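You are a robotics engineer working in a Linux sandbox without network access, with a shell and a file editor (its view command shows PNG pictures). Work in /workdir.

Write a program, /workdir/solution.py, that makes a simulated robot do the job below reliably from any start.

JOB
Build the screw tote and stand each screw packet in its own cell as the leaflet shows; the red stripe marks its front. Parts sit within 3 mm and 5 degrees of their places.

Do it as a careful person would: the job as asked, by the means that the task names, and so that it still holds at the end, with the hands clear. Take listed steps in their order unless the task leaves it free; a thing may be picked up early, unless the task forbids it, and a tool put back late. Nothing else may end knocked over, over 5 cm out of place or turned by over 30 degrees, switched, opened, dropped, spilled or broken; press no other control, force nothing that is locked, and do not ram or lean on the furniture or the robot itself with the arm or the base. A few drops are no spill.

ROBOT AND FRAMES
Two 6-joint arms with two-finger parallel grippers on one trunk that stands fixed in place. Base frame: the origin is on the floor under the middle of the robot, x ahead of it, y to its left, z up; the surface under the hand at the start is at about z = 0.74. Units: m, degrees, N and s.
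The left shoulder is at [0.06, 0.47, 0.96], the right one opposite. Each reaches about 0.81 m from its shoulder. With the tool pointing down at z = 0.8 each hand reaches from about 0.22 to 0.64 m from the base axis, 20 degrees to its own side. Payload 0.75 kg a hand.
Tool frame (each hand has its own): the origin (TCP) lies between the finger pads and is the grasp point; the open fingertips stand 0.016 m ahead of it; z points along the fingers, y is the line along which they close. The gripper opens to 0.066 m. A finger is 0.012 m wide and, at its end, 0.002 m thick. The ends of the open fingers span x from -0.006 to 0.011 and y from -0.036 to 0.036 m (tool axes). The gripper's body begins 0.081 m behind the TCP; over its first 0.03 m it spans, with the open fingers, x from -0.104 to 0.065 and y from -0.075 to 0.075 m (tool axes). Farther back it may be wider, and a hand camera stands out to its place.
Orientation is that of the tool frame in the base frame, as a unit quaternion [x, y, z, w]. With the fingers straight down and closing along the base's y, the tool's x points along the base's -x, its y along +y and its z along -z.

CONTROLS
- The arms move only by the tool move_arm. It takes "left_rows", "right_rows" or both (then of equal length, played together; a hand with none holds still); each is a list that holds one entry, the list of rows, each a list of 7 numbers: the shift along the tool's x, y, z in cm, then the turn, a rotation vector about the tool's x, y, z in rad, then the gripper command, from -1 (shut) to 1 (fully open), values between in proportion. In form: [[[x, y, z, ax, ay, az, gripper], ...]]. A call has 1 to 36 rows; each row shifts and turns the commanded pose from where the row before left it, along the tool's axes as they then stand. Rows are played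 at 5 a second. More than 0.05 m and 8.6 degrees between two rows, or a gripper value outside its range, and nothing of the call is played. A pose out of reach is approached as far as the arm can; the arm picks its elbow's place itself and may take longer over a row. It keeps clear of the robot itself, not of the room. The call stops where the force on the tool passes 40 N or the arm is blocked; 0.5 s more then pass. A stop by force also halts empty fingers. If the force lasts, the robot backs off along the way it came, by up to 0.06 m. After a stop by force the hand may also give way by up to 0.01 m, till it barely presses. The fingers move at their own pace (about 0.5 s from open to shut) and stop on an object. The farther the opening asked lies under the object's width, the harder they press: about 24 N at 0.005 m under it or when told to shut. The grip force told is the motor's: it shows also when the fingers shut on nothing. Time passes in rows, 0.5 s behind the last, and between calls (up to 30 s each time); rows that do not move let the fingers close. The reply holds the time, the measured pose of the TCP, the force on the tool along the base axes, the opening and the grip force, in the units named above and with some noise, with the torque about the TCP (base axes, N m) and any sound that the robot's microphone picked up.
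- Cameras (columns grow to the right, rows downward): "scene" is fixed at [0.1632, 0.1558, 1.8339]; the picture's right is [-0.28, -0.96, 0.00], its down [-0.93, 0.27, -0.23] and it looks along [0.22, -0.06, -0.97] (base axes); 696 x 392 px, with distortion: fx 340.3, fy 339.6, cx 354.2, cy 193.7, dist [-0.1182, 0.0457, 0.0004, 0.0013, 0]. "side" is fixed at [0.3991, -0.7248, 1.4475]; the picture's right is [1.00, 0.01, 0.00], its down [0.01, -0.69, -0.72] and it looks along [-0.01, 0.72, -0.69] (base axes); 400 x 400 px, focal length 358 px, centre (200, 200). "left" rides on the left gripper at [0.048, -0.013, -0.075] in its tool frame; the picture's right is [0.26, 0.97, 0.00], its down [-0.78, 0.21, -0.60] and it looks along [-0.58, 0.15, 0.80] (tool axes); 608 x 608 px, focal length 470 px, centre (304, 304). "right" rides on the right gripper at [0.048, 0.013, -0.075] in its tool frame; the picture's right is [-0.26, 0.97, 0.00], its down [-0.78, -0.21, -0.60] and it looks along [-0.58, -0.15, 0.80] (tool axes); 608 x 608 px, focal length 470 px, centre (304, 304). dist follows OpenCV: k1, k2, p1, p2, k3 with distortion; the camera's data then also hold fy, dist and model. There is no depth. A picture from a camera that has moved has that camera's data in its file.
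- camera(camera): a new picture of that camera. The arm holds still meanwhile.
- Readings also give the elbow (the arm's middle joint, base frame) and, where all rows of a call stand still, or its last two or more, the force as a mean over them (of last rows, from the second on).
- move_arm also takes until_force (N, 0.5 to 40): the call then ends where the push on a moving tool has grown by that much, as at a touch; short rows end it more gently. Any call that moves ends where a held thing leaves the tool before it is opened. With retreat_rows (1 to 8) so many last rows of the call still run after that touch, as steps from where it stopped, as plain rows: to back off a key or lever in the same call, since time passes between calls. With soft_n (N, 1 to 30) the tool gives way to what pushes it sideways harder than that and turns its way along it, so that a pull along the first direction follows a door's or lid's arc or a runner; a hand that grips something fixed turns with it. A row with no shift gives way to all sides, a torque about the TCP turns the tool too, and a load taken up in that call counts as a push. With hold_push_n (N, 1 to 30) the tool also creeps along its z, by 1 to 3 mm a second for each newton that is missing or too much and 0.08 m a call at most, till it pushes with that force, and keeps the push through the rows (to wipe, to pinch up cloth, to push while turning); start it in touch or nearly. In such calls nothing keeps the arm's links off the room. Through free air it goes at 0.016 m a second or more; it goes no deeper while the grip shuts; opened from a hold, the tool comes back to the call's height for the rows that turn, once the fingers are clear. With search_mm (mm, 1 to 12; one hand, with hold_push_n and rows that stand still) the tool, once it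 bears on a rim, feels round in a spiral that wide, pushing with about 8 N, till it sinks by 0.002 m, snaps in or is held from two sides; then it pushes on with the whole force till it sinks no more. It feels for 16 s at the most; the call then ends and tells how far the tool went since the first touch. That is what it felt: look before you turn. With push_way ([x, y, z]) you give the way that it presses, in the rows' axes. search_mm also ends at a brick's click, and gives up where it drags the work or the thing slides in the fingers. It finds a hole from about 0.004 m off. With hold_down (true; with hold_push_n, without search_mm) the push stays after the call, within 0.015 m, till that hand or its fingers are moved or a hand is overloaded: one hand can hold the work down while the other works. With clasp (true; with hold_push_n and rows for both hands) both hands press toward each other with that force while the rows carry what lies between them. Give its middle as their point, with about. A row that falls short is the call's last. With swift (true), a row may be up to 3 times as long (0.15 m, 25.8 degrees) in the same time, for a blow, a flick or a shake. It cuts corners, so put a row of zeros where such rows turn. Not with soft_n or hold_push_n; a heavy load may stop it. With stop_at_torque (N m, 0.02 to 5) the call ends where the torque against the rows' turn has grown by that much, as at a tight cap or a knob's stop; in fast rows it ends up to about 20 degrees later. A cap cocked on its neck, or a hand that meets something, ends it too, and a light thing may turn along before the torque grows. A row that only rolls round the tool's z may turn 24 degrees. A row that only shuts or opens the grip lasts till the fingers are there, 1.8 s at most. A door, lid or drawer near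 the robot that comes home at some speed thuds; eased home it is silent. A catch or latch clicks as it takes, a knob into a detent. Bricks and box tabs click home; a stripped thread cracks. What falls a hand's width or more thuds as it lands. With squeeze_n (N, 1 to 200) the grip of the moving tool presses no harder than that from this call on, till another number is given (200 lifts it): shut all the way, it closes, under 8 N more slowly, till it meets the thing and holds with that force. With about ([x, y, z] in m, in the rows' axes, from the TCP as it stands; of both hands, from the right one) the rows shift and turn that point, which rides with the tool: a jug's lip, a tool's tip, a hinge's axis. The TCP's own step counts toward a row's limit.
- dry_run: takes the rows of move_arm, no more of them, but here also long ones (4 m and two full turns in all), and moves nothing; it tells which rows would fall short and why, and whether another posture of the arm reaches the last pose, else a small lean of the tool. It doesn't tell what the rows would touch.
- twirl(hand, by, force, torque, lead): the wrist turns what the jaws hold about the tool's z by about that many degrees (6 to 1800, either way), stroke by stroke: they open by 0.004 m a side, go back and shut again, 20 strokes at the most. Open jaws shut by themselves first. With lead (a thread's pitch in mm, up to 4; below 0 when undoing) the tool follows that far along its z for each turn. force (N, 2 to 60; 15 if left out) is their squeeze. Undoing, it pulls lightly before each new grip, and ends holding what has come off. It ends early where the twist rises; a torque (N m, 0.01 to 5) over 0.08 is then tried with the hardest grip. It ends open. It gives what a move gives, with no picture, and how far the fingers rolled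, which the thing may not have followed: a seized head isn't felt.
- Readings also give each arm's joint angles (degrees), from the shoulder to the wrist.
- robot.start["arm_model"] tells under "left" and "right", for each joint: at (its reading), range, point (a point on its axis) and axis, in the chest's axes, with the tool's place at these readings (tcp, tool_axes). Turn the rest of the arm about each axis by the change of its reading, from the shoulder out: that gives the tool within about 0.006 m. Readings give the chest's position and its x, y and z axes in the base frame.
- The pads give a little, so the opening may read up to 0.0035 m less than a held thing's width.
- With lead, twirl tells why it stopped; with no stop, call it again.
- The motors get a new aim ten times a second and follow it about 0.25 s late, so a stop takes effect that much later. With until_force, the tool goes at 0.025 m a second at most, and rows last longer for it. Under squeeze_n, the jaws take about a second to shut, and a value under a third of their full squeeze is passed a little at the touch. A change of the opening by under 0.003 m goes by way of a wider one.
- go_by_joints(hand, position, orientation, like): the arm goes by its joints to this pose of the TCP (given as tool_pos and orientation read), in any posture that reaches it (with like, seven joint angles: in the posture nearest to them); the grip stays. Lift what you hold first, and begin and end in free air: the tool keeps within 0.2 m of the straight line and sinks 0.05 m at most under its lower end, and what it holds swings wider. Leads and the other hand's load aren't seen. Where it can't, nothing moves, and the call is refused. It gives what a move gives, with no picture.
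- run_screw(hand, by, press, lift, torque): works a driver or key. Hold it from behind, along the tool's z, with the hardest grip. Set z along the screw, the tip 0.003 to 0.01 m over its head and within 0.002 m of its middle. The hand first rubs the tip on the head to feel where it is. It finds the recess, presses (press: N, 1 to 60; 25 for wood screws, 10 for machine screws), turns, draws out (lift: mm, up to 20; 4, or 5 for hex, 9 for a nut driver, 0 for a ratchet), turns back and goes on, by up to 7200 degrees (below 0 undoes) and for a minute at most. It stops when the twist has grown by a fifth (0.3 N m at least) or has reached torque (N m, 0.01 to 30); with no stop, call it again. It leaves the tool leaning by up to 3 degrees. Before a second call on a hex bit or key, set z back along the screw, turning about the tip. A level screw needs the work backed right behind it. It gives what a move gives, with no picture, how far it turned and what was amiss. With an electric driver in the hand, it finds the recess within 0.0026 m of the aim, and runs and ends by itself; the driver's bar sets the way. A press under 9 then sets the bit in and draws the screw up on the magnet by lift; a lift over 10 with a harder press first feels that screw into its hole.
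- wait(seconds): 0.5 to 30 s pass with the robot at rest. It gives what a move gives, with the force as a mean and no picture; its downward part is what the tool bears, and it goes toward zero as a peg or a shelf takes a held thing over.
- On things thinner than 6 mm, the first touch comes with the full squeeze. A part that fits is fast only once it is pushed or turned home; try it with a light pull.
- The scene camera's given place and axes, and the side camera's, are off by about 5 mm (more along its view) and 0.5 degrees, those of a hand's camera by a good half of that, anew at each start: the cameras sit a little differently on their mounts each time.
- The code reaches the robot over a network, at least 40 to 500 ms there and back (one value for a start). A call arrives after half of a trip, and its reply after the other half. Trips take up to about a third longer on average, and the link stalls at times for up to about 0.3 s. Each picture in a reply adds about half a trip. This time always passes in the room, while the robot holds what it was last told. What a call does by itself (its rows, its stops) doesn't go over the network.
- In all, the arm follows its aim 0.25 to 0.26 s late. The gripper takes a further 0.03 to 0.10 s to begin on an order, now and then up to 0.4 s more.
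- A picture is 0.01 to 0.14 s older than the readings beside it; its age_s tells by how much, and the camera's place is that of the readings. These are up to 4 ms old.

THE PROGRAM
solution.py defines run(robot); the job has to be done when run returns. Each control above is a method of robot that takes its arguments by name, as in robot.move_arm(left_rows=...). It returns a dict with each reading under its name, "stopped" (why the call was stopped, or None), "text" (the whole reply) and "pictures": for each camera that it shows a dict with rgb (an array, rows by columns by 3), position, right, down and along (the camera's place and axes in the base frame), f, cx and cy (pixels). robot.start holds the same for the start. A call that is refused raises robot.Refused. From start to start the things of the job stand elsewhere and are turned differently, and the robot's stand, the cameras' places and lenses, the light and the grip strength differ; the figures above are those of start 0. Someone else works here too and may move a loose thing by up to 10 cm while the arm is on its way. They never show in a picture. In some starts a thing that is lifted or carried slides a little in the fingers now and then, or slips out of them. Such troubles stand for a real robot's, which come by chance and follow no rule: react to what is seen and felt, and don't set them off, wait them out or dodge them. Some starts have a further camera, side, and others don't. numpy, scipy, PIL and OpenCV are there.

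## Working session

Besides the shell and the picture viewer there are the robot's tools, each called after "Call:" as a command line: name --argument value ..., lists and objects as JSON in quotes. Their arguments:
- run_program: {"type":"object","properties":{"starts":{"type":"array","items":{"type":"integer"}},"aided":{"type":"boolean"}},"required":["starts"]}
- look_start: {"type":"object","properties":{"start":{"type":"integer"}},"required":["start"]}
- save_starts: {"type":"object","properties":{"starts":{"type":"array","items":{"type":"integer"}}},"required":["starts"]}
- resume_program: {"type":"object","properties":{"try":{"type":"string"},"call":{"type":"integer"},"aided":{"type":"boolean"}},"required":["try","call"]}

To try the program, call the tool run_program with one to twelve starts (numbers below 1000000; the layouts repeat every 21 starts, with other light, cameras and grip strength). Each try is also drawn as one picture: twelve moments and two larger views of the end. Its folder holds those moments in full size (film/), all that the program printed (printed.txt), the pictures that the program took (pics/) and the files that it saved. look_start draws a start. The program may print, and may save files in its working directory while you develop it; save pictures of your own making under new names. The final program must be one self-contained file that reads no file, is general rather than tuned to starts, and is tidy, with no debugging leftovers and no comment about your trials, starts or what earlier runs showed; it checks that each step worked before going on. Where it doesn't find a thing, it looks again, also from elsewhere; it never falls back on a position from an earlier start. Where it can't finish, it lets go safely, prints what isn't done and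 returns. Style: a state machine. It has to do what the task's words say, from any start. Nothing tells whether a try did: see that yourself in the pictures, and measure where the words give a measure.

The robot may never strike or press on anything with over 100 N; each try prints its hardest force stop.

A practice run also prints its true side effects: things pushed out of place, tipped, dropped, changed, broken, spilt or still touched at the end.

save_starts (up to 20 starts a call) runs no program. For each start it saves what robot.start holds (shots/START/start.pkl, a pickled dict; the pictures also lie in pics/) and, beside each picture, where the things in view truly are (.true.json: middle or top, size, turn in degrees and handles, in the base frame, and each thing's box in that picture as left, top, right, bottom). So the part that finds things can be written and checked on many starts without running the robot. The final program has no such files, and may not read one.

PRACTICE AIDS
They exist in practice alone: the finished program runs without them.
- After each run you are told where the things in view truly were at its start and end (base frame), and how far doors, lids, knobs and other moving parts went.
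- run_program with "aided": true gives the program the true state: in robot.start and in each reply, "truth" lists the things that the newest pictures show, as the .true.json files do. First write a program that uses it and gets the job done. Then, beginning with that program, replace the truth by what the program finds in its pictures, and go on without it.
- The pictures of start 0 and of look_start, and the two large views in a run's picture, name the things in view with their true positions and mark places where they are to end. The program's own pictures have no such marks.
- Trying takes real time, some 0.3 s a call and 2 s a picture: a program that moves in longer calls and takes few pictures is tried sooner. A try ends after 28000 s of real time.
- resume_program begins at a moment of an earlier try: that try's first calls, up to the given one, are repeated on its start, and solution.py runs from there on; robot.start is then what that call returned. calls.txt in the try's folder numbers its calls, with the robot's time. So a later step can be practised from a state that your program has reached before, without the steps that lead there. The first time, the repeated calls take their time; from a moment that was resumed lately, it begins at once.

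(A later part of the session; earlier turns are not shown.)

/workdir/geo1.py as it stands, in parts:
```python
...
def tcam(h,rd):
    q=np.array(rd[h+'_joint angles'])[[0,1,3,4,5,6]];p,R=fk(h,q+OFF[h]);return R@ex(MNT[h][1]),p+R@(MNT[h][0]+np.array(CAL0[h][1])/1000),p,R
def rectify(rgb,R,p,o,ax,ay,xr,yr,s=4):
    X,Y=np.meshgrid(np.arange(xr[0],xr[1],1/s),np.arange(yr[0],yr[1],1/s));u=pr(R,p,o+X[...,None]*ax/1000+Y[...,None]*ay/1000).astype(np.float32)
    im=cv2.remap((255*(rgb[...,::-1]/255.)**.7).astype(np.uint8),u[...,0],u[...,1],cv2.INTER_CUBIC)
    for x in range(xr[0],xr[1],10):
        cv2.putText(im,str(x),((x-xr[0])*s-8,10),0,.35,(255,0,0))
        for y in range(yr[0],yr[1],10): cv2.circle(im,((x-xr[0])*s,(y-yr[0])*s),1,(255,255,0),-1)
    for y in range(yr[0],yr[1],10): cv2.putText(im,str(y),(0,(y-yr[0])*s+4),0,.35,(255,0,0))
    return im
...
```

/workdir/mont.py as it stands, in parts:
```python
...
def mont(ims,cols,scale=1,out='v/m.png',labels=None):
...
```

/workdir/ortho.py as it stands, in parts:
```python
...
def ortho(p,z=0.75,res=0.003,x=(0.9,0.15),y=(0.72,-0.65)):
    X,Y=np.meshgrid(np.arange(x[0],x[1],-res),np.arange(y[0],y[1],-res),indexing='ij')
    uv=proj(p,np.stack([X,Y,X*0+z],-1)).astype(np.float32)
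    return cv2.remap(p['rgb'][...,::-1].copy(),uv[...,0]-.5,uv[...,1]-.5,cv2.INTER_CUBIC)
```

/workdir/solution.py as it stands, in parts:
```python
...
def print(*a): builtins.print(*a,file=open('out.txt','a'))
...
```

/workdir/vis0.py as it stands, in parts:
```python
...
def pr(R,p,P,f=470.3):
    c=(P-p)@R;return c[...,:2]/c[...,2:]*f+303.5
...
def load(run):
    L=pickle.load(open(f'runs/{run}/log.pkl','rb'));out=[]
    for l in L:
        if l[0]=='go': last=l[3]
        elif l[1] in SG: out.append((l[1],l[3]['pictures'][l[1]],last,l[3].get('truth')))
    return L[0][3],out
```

```bash
cd /workdir && cat vis0.py && cat cal3.py && cat mont.py && cat ortho.py && cat geo1.py && ls runs runs/* | head -100
```

```text
import numpy as np,cv2,pickle
from scipy.spatial.transform import Rotation as Rot
from scipy.optimize import least_squares
from explib import *
def ex(v): return Rot.from_rotvec(v).as_matrix()
def camRp(p):
    U,_,V=np.linalg.svd(np.array([p['right'],p['down'],p['along']]).T);return U@V,np.array(p['position'])
def pr(R,p,P,f=470.3):
    c=(P-p)@R;return c[...,:2]/c[...,2:]*f+303.5
def rect(x0,x1,y0,y1,z,n):
    c=np.array([[x0,y0,z],[x1,y0,z],[x1,y1,z],[x0,y1,z]]);P=[];T=[]
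    for i in range(4):
        a,b=c[i],c[(i+1)%4];m=n[i%2];t=(np.arange(m)+1)/(m+1)
        P.append(a+t[:,None]*(b-a));T.append(np.tile((b-a)/np.linalg.norm(b-a),(m,1)))
    return np.vstack(P),np.vstack(T)
D0=np.array([.107,.062,.0073,.033,.0033,.0585,.040,.011])
def floor_model(d=D0):
    sx,sy,hw,lx,lw,ll,rw,rd=d
    L=[rect(-.125,.125,-.08,.08,0,(40,26))]+[rect(a*sx-hw,a*sx+hw,b*sy-hw,b*sy+hw,0,(4,4)) for a in(-1,1) for b in(-1,1)]+[rect(a*lx-lw,a*lx+lw,-ll,ll,0,(2,16)) for a in(-1,1)]+[rect(-rw,rw,-.08,-.08+rd,0,(12,3))]
    return np.vstack([l[0] for l in L]),np.vstack([l[1] for l in L])
def resp(rgb,sig=2.5):
    I=cv2.GaussianBlur(np.sqrt(rgb.astype(np.float32)),(0,0),1.2)
    gx=cv2.Sobel(I,-1,1,0)/8;gy=cv2.Sobel(I,-1,0,1)/8
    a=(gx*gx).sum(2);b=(gx*gy).sum(2);c=(gy*gy).sum(2);m=np.sqrt(a+c);s=np.minimum(m/.4,1)**2/(a+c+1e-9)
    return cv2.GaussianBlur(np.dstack([(a-c)*s,2*b*s]),(0,0),sig)
def coarse(rgb,R,p,P,T):
    F=resp(rgb);best=(-1,)
    Fp=np.pad(F,((900,900),(900,900),(0,0)))
    sh=np.arange(-60,61,2)
    for roll in np.radians(np.arange(-8,8.1,1)):
      for dz in(-.008,0,.008):
        R1=R@ex([0,0,roll]);p1=p+R[:,2]*dz;u=pr(R1,p1,P);t=pr(R1,p1,P+T*1e-4)-u;an=2*np.arctan2(t[:,0],-t[:,1]);ui=np.clip(np.round(u).astype(int),-700,1300)+900
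        S=sum(Fp[y-60:y+61:2,x-60:x+61:2]@np.array([np.cos(a),np.sin(a)],np.float32) for (x,y),a in zip(ui,an))
        j,i=np.unravel_index(S.argmax(),S.shape)
        if S.max()>best[0]: best=(S.max(),u+[sh[i],sh[j]],R1,p1)
    _,u,R1,p1=best
    x=least_squares(lambda x:(pr(R1@ex(x[:3]),p1+x[3:],P)-u).ravel(),np.zeros(6)).x
    return R1@ex(x[:3]),p1+x[3:]
def edges(I,u,n,r,th=6):
    s=np.arange(-r-1,r+1.01,.5,dtype=np.float32);X=(u[:,None]+s[None,:,None]*n[:,None]).astype(np.float32)
    V=cv2.remap(I,X[...,0],X[...,1],cv2.INTER_CUBIC,borderMode=cv2.BORDER_REPLICATE)
    g=np.linalg.norm(V[:,2:]-V[:,:-2],axis=2);s=s[1:-1];k=(g[:,1:-1]*np.exp(-.5*(s[1:-1]/r)**2)*((g[:,1:-1]>=g[:,2:])&(g[:,1:-1]>=g[:,:-2]))).argmax(1)+1;i=np.arange(len(u))
    a,b,c=g[i,k-1],g[i,k],g[i,k+1];d=s[k]+.5*np.clip(.5*(a-c)/(a-2*b+c-1e-9),-.5,.5)
    ok=(b>th)&(u.min(1)>3)&(u.max(1)<604);return u+d[:,None]*n,ok
def normals(R,p,P,T):
    u=pr(R,p,P);t=pr(R,p,P+T*1e-4)-u;t/=np.linalg.norm(t,axis=1)[:,None];return u,np.stack([-t[:,1],t[:,0]],1)
def fitcam(rgb,R,p,P,T,rs=(12,8,5,3,2)):
    I=cv2.GaussianBlur(rgb.astype(np.float32),(0,0),.7)
    for r in rs:
        u,n=normals(R,p,P,T);e,ok=edges(I,u,n,r)
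        s=least_squares(lambda x:((pr(R@ex(x[:3]),p+x[3:],P[ok])-e[ok])*n[ok]).sum(1),np.zeros(6),loss='cauchy',f_scale=r/5);x=s.x
        R,p=R@ex(x[:3]),p+x[3:]
    return R,p,e,n,ok,np.median(abs(s.fun))
def load(run):
    L=pickle.load(open(f'runs/{run}/log.pkl','rb'));out=[]
    for l in L:
        if l[0]=='go': last=l[3]
        elif l[1] in SG: out.append((l[1],l[3]['pictures'][l[1]],last,l[3].get('truth')))
    return L[0][3],out
from vis0 import *
np.set_printoptions(linewidth=220,suppress=True,precision=2)
res=pickle.load(open('cal1.pkl','rb'))
def grav(h,q):
    def U(q):
        s=SG[h];A=Ry(q[1]);B=Ry(q[1]+q[2]-90);C=B@Rx(s*q[3])@Ry(q[4]);D=C@Rx(s*q[5])
        e=A@[.05955,0,.3];w=e+B[:,0]*.3
        return 9.81*(.79*(A@[.02,0,.226])+.32*(e+B[:,0]*.105)+.41*(e+B[:,0]*.25)+.115*(w+C[:,0]*.047)+.42*(w+D@[.094,0,.034])+.17*(w+D@[.15,0,.0]))[2]
    return -np.array([(U(q+np.eye(6)[i]*.01)-U(q))/np.radians(.01) for i in range(6)])
for run in res:
 L=pickle.load(open(f'runs/{run}/log.pkl','rb'));cm=[L[i-1][2] for i,l in enumerate(L) if l[0]=='cam' and l[1] in SG]
 for hh in SG:
  D=[];Ms=[];qp=None
  for (h,(R0,p0),(R,p),rd,m,n),c in zip(res[run],cm):
    if h!=hh: continue
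    q=np.array(rd[h+'_joint angles'])[[0,1,3,4,5,6]];pt,Rt=fk(h,q);Ms.append(np.r_[Rt.T@(p0-rd[h+'_tool_pos']),Rot.from_matrix(Rt.T@R0).as_rotvec()]);D.append([q,R0,p0,R,p,np.sign(q-qp) if qp is not None else np.sign(q-ik(h,[.25,-.5*SG[h],1],DOWN))]);qp=q
  M=np.mean(Ms,0)
  if run=='003_start0':print('mount',(M*1000).round(2),(np.std(Ms,0)*1000).round(2))
  for d in D:
    Rt=d[1]@ex(M[3:]).T;d[0]=ik(hh,d[2]-Rt@M[:3],Rt,1);d.append(grav(hh,d[0]))
  for name,pri in(('off',[3]*6+[3]*3+[.4]*3+[1e-3]*6+[1e-3]*6+[.4]*3+[1e-3]*3),('+grav',[3]*6+[3]*3+[.4]*3+[3]*6+[1e-3]*6+[.4]*3+[1e-3]*3),('+lash',[3]*6+[3]*3+[.4]*3+[3]*6+[.5]*6+[.4]*3+[1e-3]*3),('+len',[3]*6+[3]*3+[.4]*3+[3]*6+[.5]*6+[3]*3+[3]*3)):
    pri=np.array(pri)
    def f(x):
        o=[]
        for q,_,_,R,p,sg,g in D:
            pt,Rt=fk(hh,q+x[:6]+x[12:18]*g+x[18:24]*sg);B=ex(np.r_[x[27:29],0]*.005);pc=B@(pt+Rt@(M[:3]+x[6:9]/1000)-[.5,0,.75])+[.5,0,.75]+x[24:27]/1000;Rc=B@Rt@ex(M[3:])@ex(np.radians(x[9:12]))
            dR=Rc@R.T;c=p+R[:,2]*.25
            o+=[(pc+dR@(c-p)-c)*1000/.2,Rot.from_matrix(dR).as_rotvec(degrees=True)/.06]
        return np.r_[np.concatenate(o),x/pri]
    s=least_squares(f,np.zeros(30));r=s.fun[:-30].reshape(-1,6)
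    print(run,hh[0],name,'rms mm',r[:,:3].std(0)*.2,'deg',r[:,3:].std(0)*.06)
    if name in('+len',):print('    off',s.x[:6],'cam',s.x[6:12],'grav',s.x[12:18],'lash',s.x[18:24],'base',s.x[24:29])
import sys,cv2,numpy as np
def mont(ims,cols,scale=1,out='v/m.png',labels=None):
    ims=[cv2.imread(i) if isinstance(i,str) else i for i in ims]
    ims=[cv2.resize(i,None,fx=scale,fy=scale,interpolation=cv2.INTER_CUBIC if scale>1 else cv2.INTER_AREA) for i in ims]
    h=max(i.shape[0] for i in ims);w=max(i.shape[1] for i in ims)
    rows=(len(ims)+cols-1)//cols
    M=np.zeros((rows*h,cols*w,3),np.uint8)
    for k,i in enumerate(ims):
        M[k//cols*h:k//cols*h+i.shape[0],k%cols*w:k%cols*w+i.shape[1]]=i
        if labels: cv2.putText(M,str(labels[k]),(k%cols*w+3,k//cols*h+16),0,0.55,(0,255,255),2)
    cv2.imwrite(out,M)
if __name__=='__main__':
    mont(sys.argv[4:],int(sys.argv[2]),float(sys.argv[3]),sys.argv[1])
import numpy as np,cv2,pickle
def proj(p,P):
    P=np.asarray(P,float);d=P-np.array(p['position'])
    z=d@np.array(p['along']);x=d@np.array(p['right'])/z;y=d@np.array(p['down'])/z
    if 'dist' in p:
        k1,k2,p1,p2,k3=p['dist'];r=x*x+y*y;g=1+k1*r+k2*r*r+k3*r**3
        x,y=x*g+2*p1*x*y+p2*(r+2*x*x),y*g+p1*(r+2*y*y)+2*p2*x*y
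    return np.stack([p['f']*x+p['cx'],p.get('fy',p['f'])*y+p['cy']],-1)
def ortho(p,z=0.75,res=0.003,x=(0.9,0.15),y=(0.72,-0.65)):
    X,Y=np.meshgrid(np.arange(x[0],x[1],-res),np.arange(y[0],y[1],-res),indexing='ij')
    uv=proj(p,np.stack([X,Y,X*0+z],-1)).astype(np.float32)
    return cv2.remap(p['rgb'][...,::-1].copy(),uv[...,0]-.5,uv[...,1]-.5,cv2.INTER_CUBIC)
from vis0 import *;from mont import mont
MNT={'left':(np.array([48.3,-12.9,-75.0])/1000,np.array([-545.31,-419.18,1262.68])/1000),'right':(np.array([48.3,12.9,-75.0])/1000,np.array([-449.45,-583.22,1759.97])/1000)}
def tcam(h,rd):
    q=np.array(rd[h+'_joint angles'])[[0,1,3,4,5,6]];p,R=fk(h,q+OFF[h]);return R@ex(MNT[h][1]),p+R@(MNT[h][0]+np.array(CAL0[h][1])/1000),p,R
def rectify(rgb,R,p,o,ax,ay,xr,yr,s=4):
    X,Y=np.meshgrid(np.arange(xr[0],xr[1],1/s),np.arange(yr[0],yr[1],1/s));u=pr(R,p,o+X[...,None]*ax/1000+Y[...,None]*ay/1000).astype(np.float32)
    im=cv2.remap((255*(rgb[...,::-1]/255.)**.7).astype(np.uint8),u[...,0],u[...,1],cv2.INTER_CUBIC)
    for x in range(xr[0],xr[1],10):
        cv2.putText(im,str(x),((x-xr[0])*s-8,10),0,.35,(255,0,0))
        for y in range(yr[0],yr[1],10): cv2.circle(im,((x-xr[0])*s,(y-yr[0])*s),1,(255,255,0),-1)
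    for y in range(yr[0],yr[1],10): cv2.putText(im,str(y),(0,(y-yr[0])*s+4),0,.35,(255,0,0))
    return im
if __name__=='__main__':
    st,V=load('007_start0');ims=[]
    h,pic,rd,_=V[21];R,p,_,_=tcam(h,rd);_,_,pt,Rt=tcam('left',rd);ims.append(rectify(pic['rgb'],R,p,pt-Rt[:,1]*.003,-Rt[:,0],Rt[:,2],(-110,110),(-10,130)))
    h,pic,rd,_=V[17];R,p,_,_=tcam(h,rd);_,_,pt,Rt=tcam('left',rd);ims.append(rectify(pic['rgb'],R,p,pt-Rt[:,1]*.003,-Rt[:,0],Rt[:,2],(-50,90),(-20,70),6))
    for i in (2,3):
        h,pic,rd,_=V[i];R,p,_,_=tcam(h,rd);W=Rz(-62);ims.append(rectify(pic['rgb'],R,p,np.array([.484,.362,.74])-W[:,0]*.05,W[:,1],-W[:,2],(-150,70) if i==2 else(-70,150),(-60,10)))
    mont(ims,2)
runs:
002_start0
003_start0
003_start5
003_start9
004_start9
005_start9
006_start0
007_start0

runs/002_start0:
calls.txt
film
film.png
log.pkl
pics
printed.txt
solution.py

runs/003_start0:
calls.txt
film
film.png
log.pkl
pics
printed.txt
solution.py

runs/003_start5:
calls.txt
film
film.png
log.pkl
pics
printed.txt
solution.py

runs/003_start9:
calls.txt
film
film.png
log.pkl
pics
printed.txt
solution.py

runs/004_start9:
calls.txt
film
film.png
fr.pkl
out.txt
pics
printed.txt
solution.py

runs/005_start9:
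calls.txt
film
film.png
log.pkl
out.txt
pics
printed.txt
solution.py

runs/006_start0:
calls.txt
film
film.png
out.txt
pics
printed.txt
solution.py

runs/007_start0:
calls.txt
film
film.png
log.pkl
out.txt
pics
printed.txt
solution.py
```

View /workdir/start0/pics/000_scene.png

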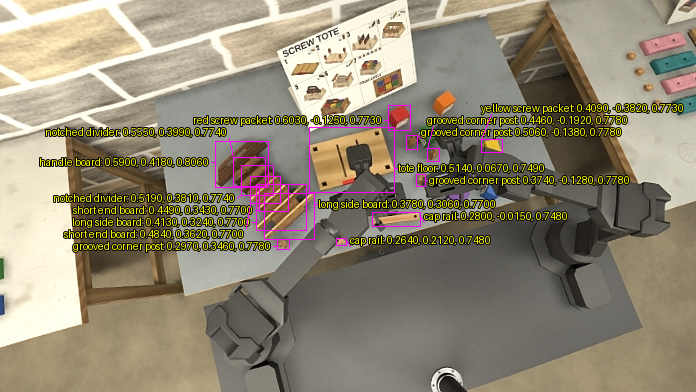

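```bash
cd /workdir && ls runs/003_start0/pics | head -5; ls runs/003_start0/pics | grep scene; python3 mont.py v/m.png 2 1 runs/002_start0/pics/009_left.png runs/002_start0/pics/016_left.png runs/002_start0/pics/041_right.png runs/002_start0/pics/043_right.png
cat > t1.py <<'E'
import pickle,numpy as np,json
from ortho import *;from mont import mont
ims=[]
for s in range(20):
    st=pickle.load(open(f'shots/{s}/start.pkl','rb'));ims.append(ortho(st['pictures']['scene'],res=.0035))
mont(ims,4,1,'v/m2.png',list(range(20)))
print(open('shots/0/pics/000_scene.true.json').read()[:1500])
E
ls shots/0 shots/0/pics; python3 t1.py
```

```text
000_left.json
000_left.png
000_right.json
000_right.png
000_scene.json
000_scene.json
000_scene.png
086_scene.json
086_scene.png
shots/0:
pics
start.pkl

shots/0/pics:
000_left.json
000_left.png
000_left.true.json
000_right.json
000_right.png
000_right.true.json
000_scene.json
000_scene.png
000_scene.true.json
000_side.json
000_side.png
000_side.true.json
{"time_s": 0.0, "things": [{"name": "tote floor", "centre": [0.514, 0.067, 0.749], "size": [0.25, 0.16, 0.018], "yaw": -91.0, "tilt": 0, "foot_top_z": [0.74, 0.758], "box": [309, 127, 394, 192]}, {"name": "grooved corner post", "centre": [0.297, 0.346, 0.778], "size": [0.022, 0.022, 0.077], "yaw": -127.0, "tilt": 0, "foot_top_z": [0.74, 0.817], "box": [277, 239, 289, 249]}, {"name": "grooved corner post", "centre": [0.374, -0.128, 0.778], "size": [0.022, 0.022, 0.077], "yaw": -45.0, "tilt": 0, "foot_top_z": [0.74, 0.817], "box": [416, 174, 425, 186]}, {"name": "grooved corner post", "centre": [0.506, -0.138, 0.778], "size": [0.022, 0.022, 0.077], "yaw": -160.0, "tilt": 0, "foot_top_z": [0.74, 0.817], "box": [406, 135, 417, 149]}, {"name": "grooved corner post", "centre": [0.446, -0.192, 0.778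], "size": [0.022, 0.022, 0.077], "yaw": -165.0, "tilt": 0, "foot_top_z": [0.74, 0.817], "box": [427, 148, 439, 161]}, {"name": "long side board", "centre": [0.378, 0.306, 0.77], "size": [0.201, 0.006, 0.044], "yaw": -62.0, "tilt": 0, "foot_top_z": [0.748, 0.792], "box": [264, 193, 314, 239]}, {"name": "short end board", "centre": [0.449, 0.343, 0.77], "size": [0.111, 0.006, 0.044], "yaw": -62.0, "tilt": 0, "foot_top_z": [0.748, 0.792], "box": [259, 184, 288, 211]}, {"name": "notched divider", "centre": [0.519, 0.381, 0.774], "size": [0.116, 0.006, 0.053], "yaw": -62.0, "tilt": 0, "foot_top_z": [0.748, 0.801], "box": [241, 165, 273, 195]}, {"name": "cap rail", "centre": [0.264, 0.212, 0.7
```

View /workdir/v/m.png

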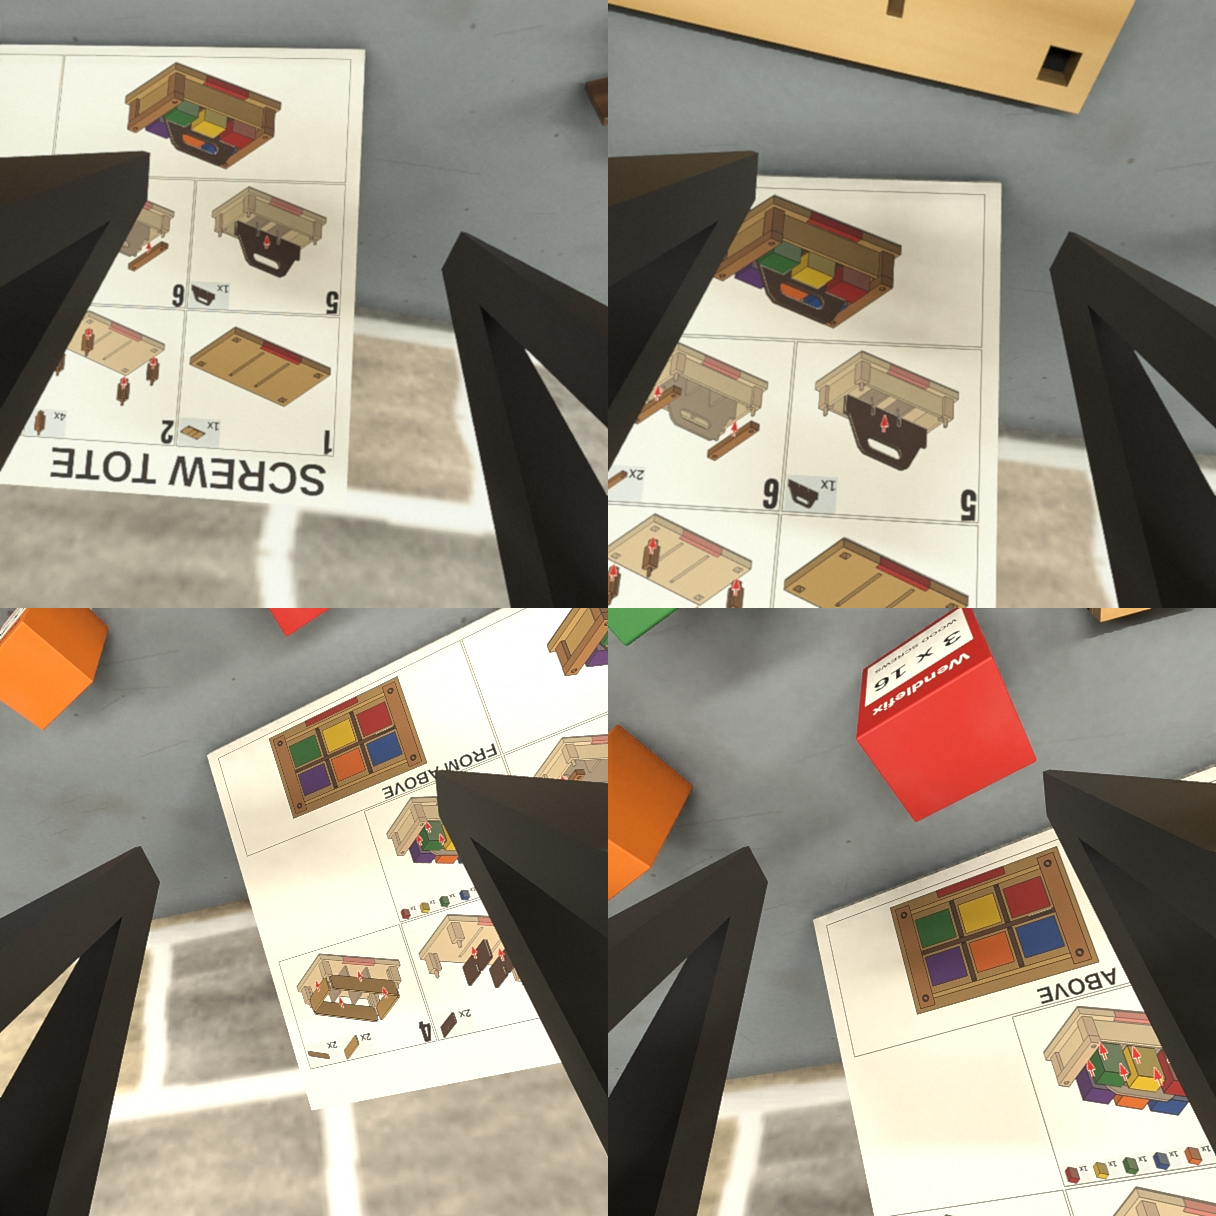

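View /workdir/v/m2.png

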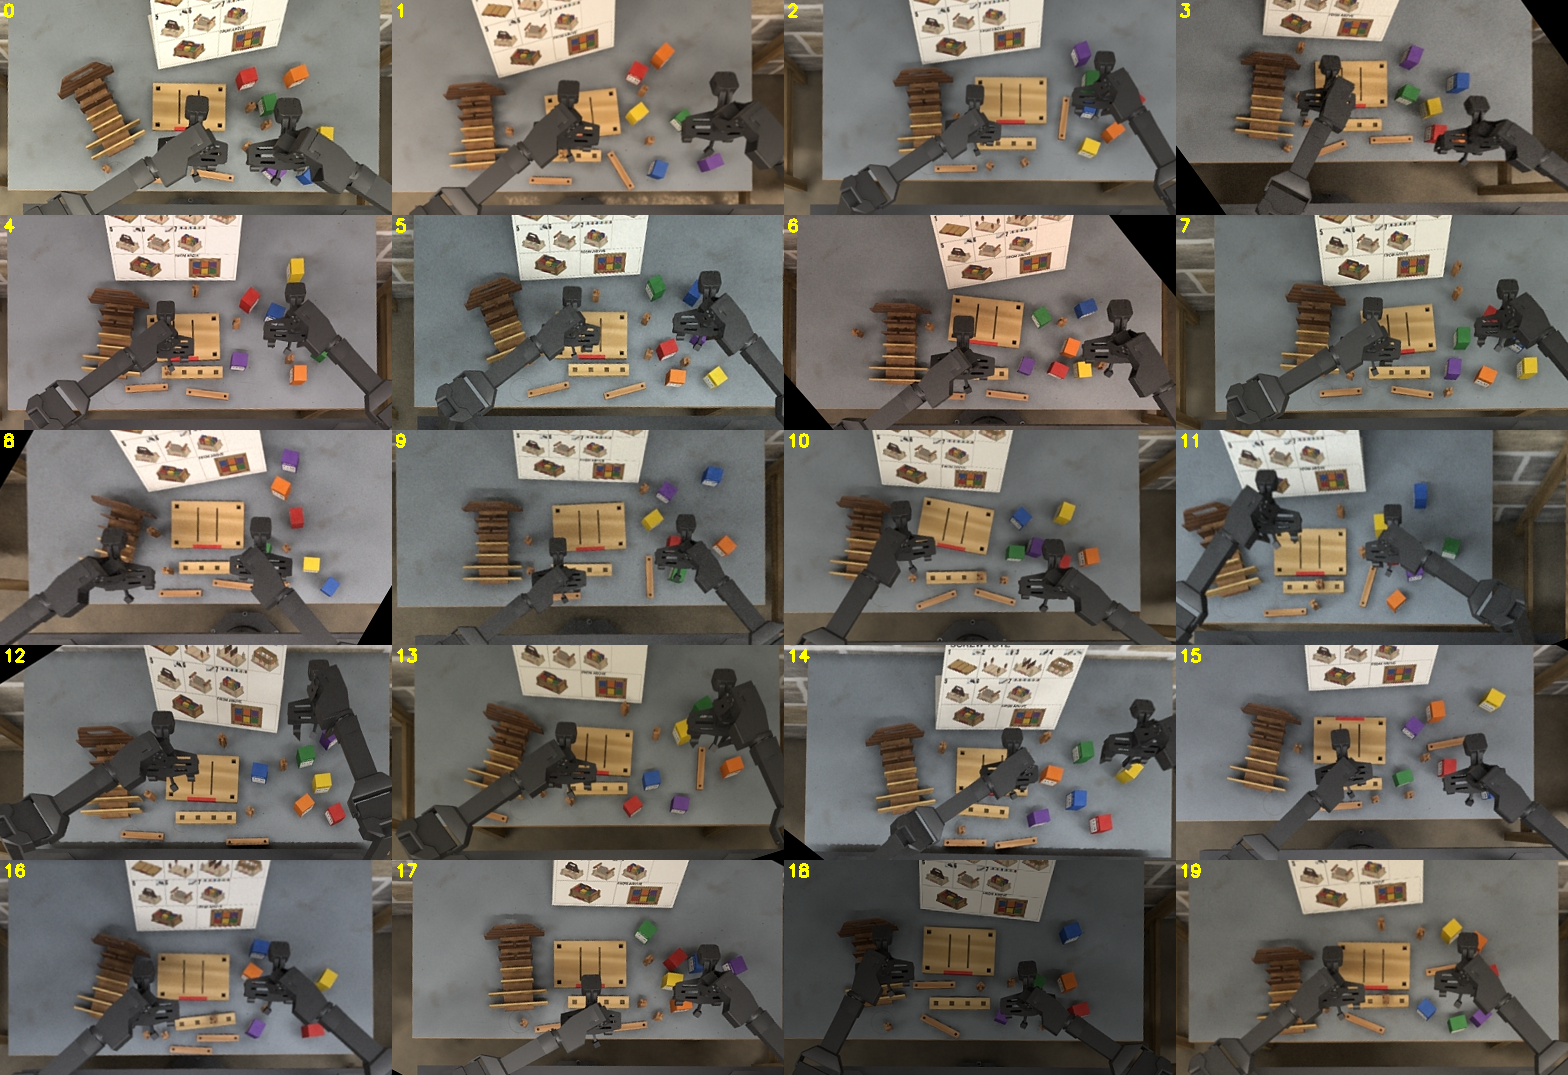

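```bash
cd /workdir && cat > t1.py <<'E'
import cv2,numpy as np
from mont import mont
a=cv2.imread('runs/002_start0/pics/016_left.png')[185:335,95:305][::-1,::-1]
b=cv2.imread('runs/002_start0/pics/043_right.png')
c=b[390:520,425:600][::-1,::-1]
# rectify plan
src=np.float32([[1057-608,846-608],[891-608,907-608],[919-608,1014-608],[1099-608,961-608]]);dst=np.float32([[0,160],[250,160],[250,0],[0,0]])*3+10
d=cv2.warpPerspective(b,cv2.getPerspectiveTransform(src,dst),(770,500),flags=cv2.INTER_CUBIC)
for x in range(-120,121,10):
    for y in range(-80,81,10): cv2.circle(d,((x+125)*3+10,(80-y)*3+10),1,(255,255,255),-1)
P='runs/006_start0/pics/'
import glob
ps=[f for f in sorted(glob.glob(P+'*_left.png')) if int(f[-12:-9])>=42]
print(ps)
mont([cv2.resize(a,None,fx=3.3,fy=3.3,interpolation=cv2.INTER_CUBIC),d],2)
mont(ps[:8],4,.65,'v/m2.png')
E
python3 t1.py
```

```text
['runs/006_start0/pics/042_left.png', 'runs/006_start0/pics/047_left.png', 'runs/006_start0/pics/052_left.png', 'runs/006_start0/pics/057_left.png', 'runs/006_start0/pics/062_left.png', 'runs/006_start0/pics/067_left.png']
```

View /workdir/v/m.png

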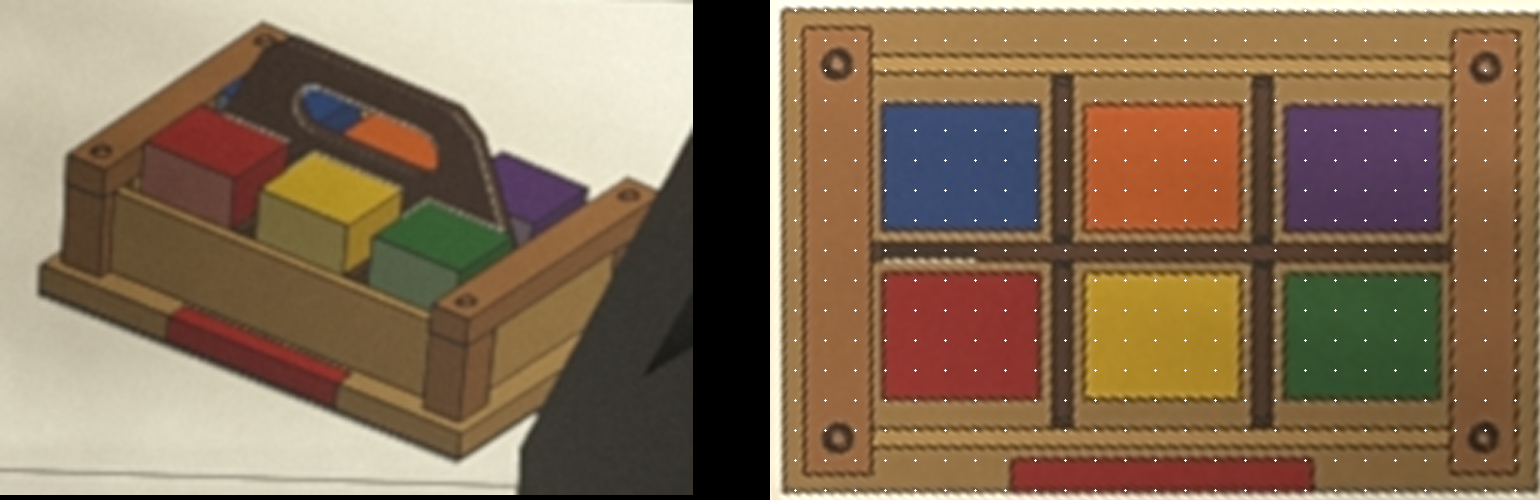

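View /workdir/v/m2.png

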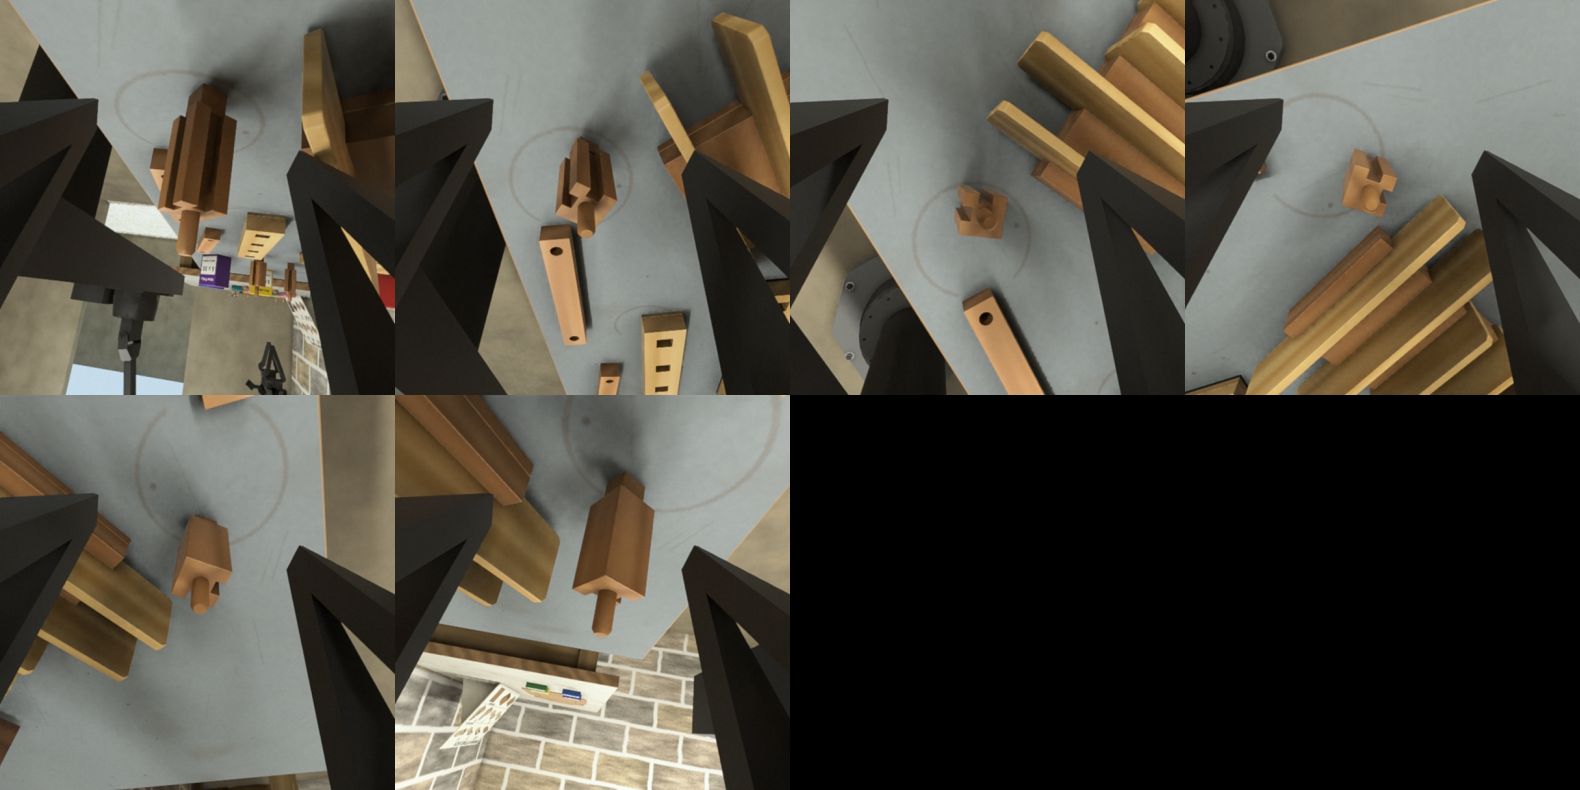

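```bash
cd /workdir
cat > t1.py <<'E'
from geo1 import *
st,V=load('007_start0');ims=[]
for i,(h,pic,rd,_) in enumerate(V):
    if h=='right' and i>3:
        R,p,_,_=tcam(h,rd);_,_,pt,Rt=tcam('left',rd);print(i,np.round((p-pt)@Rt*1000),np.round(pr(R,p,pt)))
P='runs/006_start0/pics/'
g=lambda f:(255*(cv2.imread(P+f)/255.)**.5).astype(np.uint8)
ims=[g('009_left.png'),g('023_left.png'),g('033_left.png')]
for i in (7,12,20): ims.append((255*(V[i][1]['rgb'][...,::-1]/255.)**.6).astype(np.uint8))
mont(ims,3,.85)
E
python3 t1.py
```

```text
7 [   0. -180.    3.] [300. 363.]
8 [  82. -146.  -27.] [318. 410.]
12 [   2. -179.    2.] [300. 364.]
13 [  66. -154.  -20.] [319. 441.]
17 [ -27. -248.   13.] [307. 395.]
18 [  90. -213.  -39.] [316. 418.]
19 [ -38. -363. -111.] [270. 212.]
20 [-363.   37. -110.] [269. 213.]
21 [-284. -229. -108.] [267. 215.]
```

View /workdir/v/m.png

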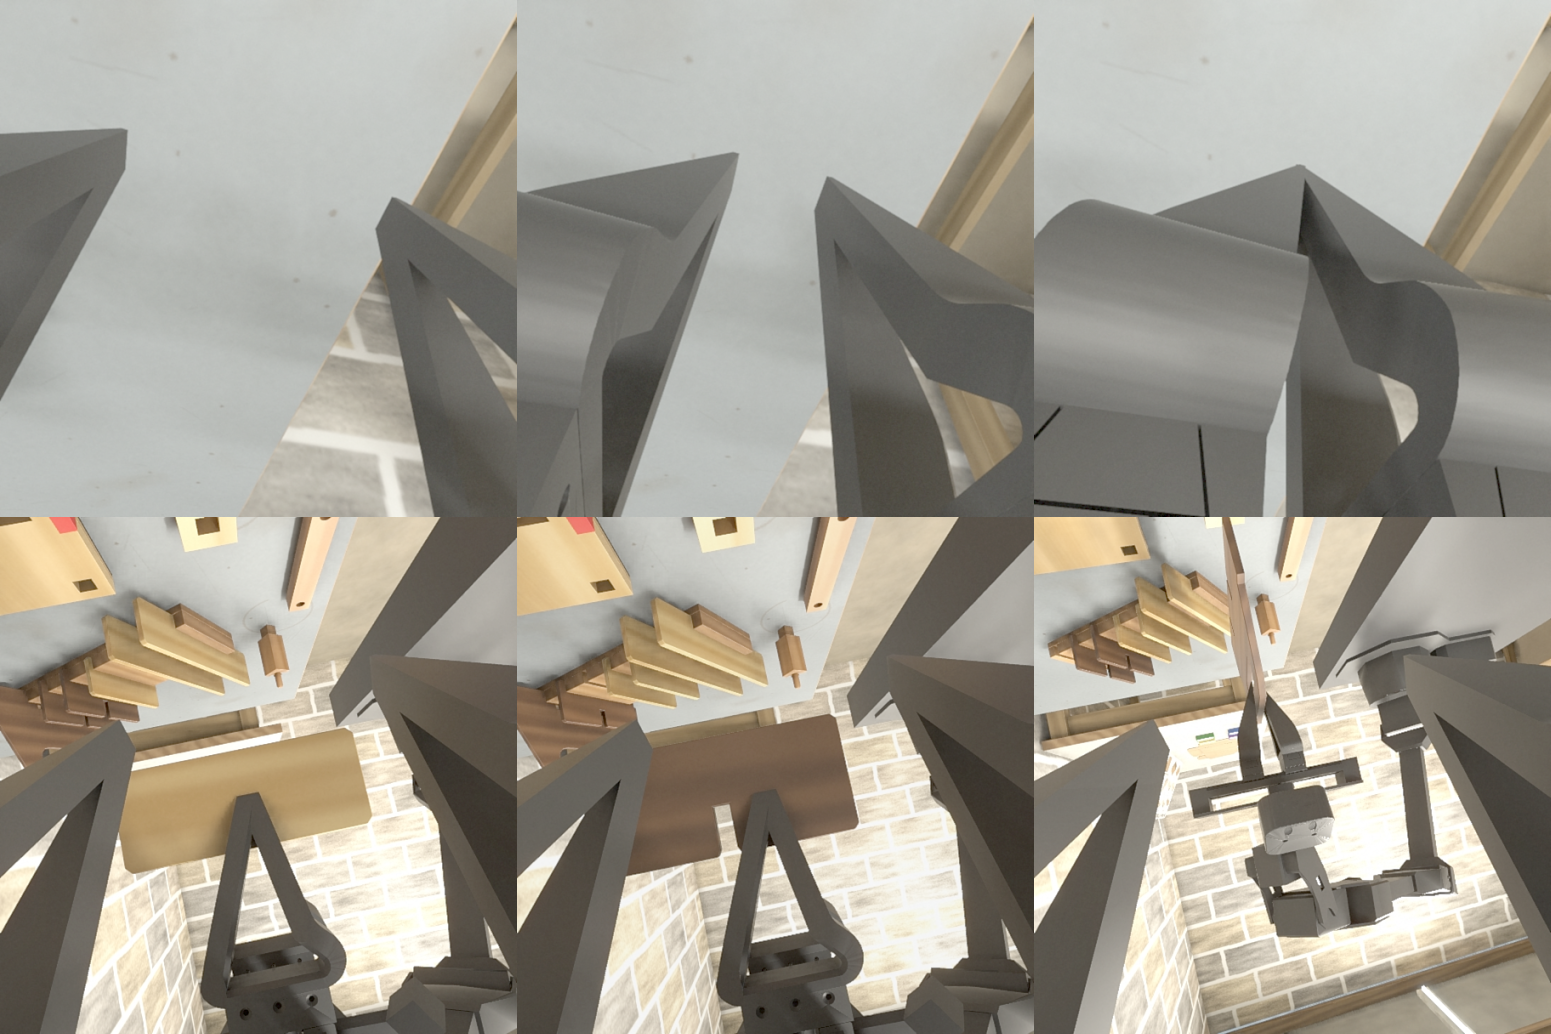

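```bash
cd /workdir && cat > t1.py <<'E'
from geo1 import *
st,V=load('007_start0');ims=[]
h,pic,rd,_=V[20];R,p,_,_=tcam(h,rd);_,_,pt,Rt=tcam('left',rd);ims.append(rectify(pic['rgb'],R,p,pt,Rt[:,1],Rt[:,2],(-50,50),(-90,30),7))
h,pic,rd,_=V[7];R,p,_,_=tcam(h,rd);_,_,pt,Rt=tcam('left',rd);ims.append(rectify(pic['rgb'],R,p,pt-Rt[:,1]*.005,Rt[:,0],Rt[:,2]+Rt[:,1]*.25,(-50,50),(-90,30),7))
mont(ims,2)
E
python3 t1.py
```

```text
(no output)
```

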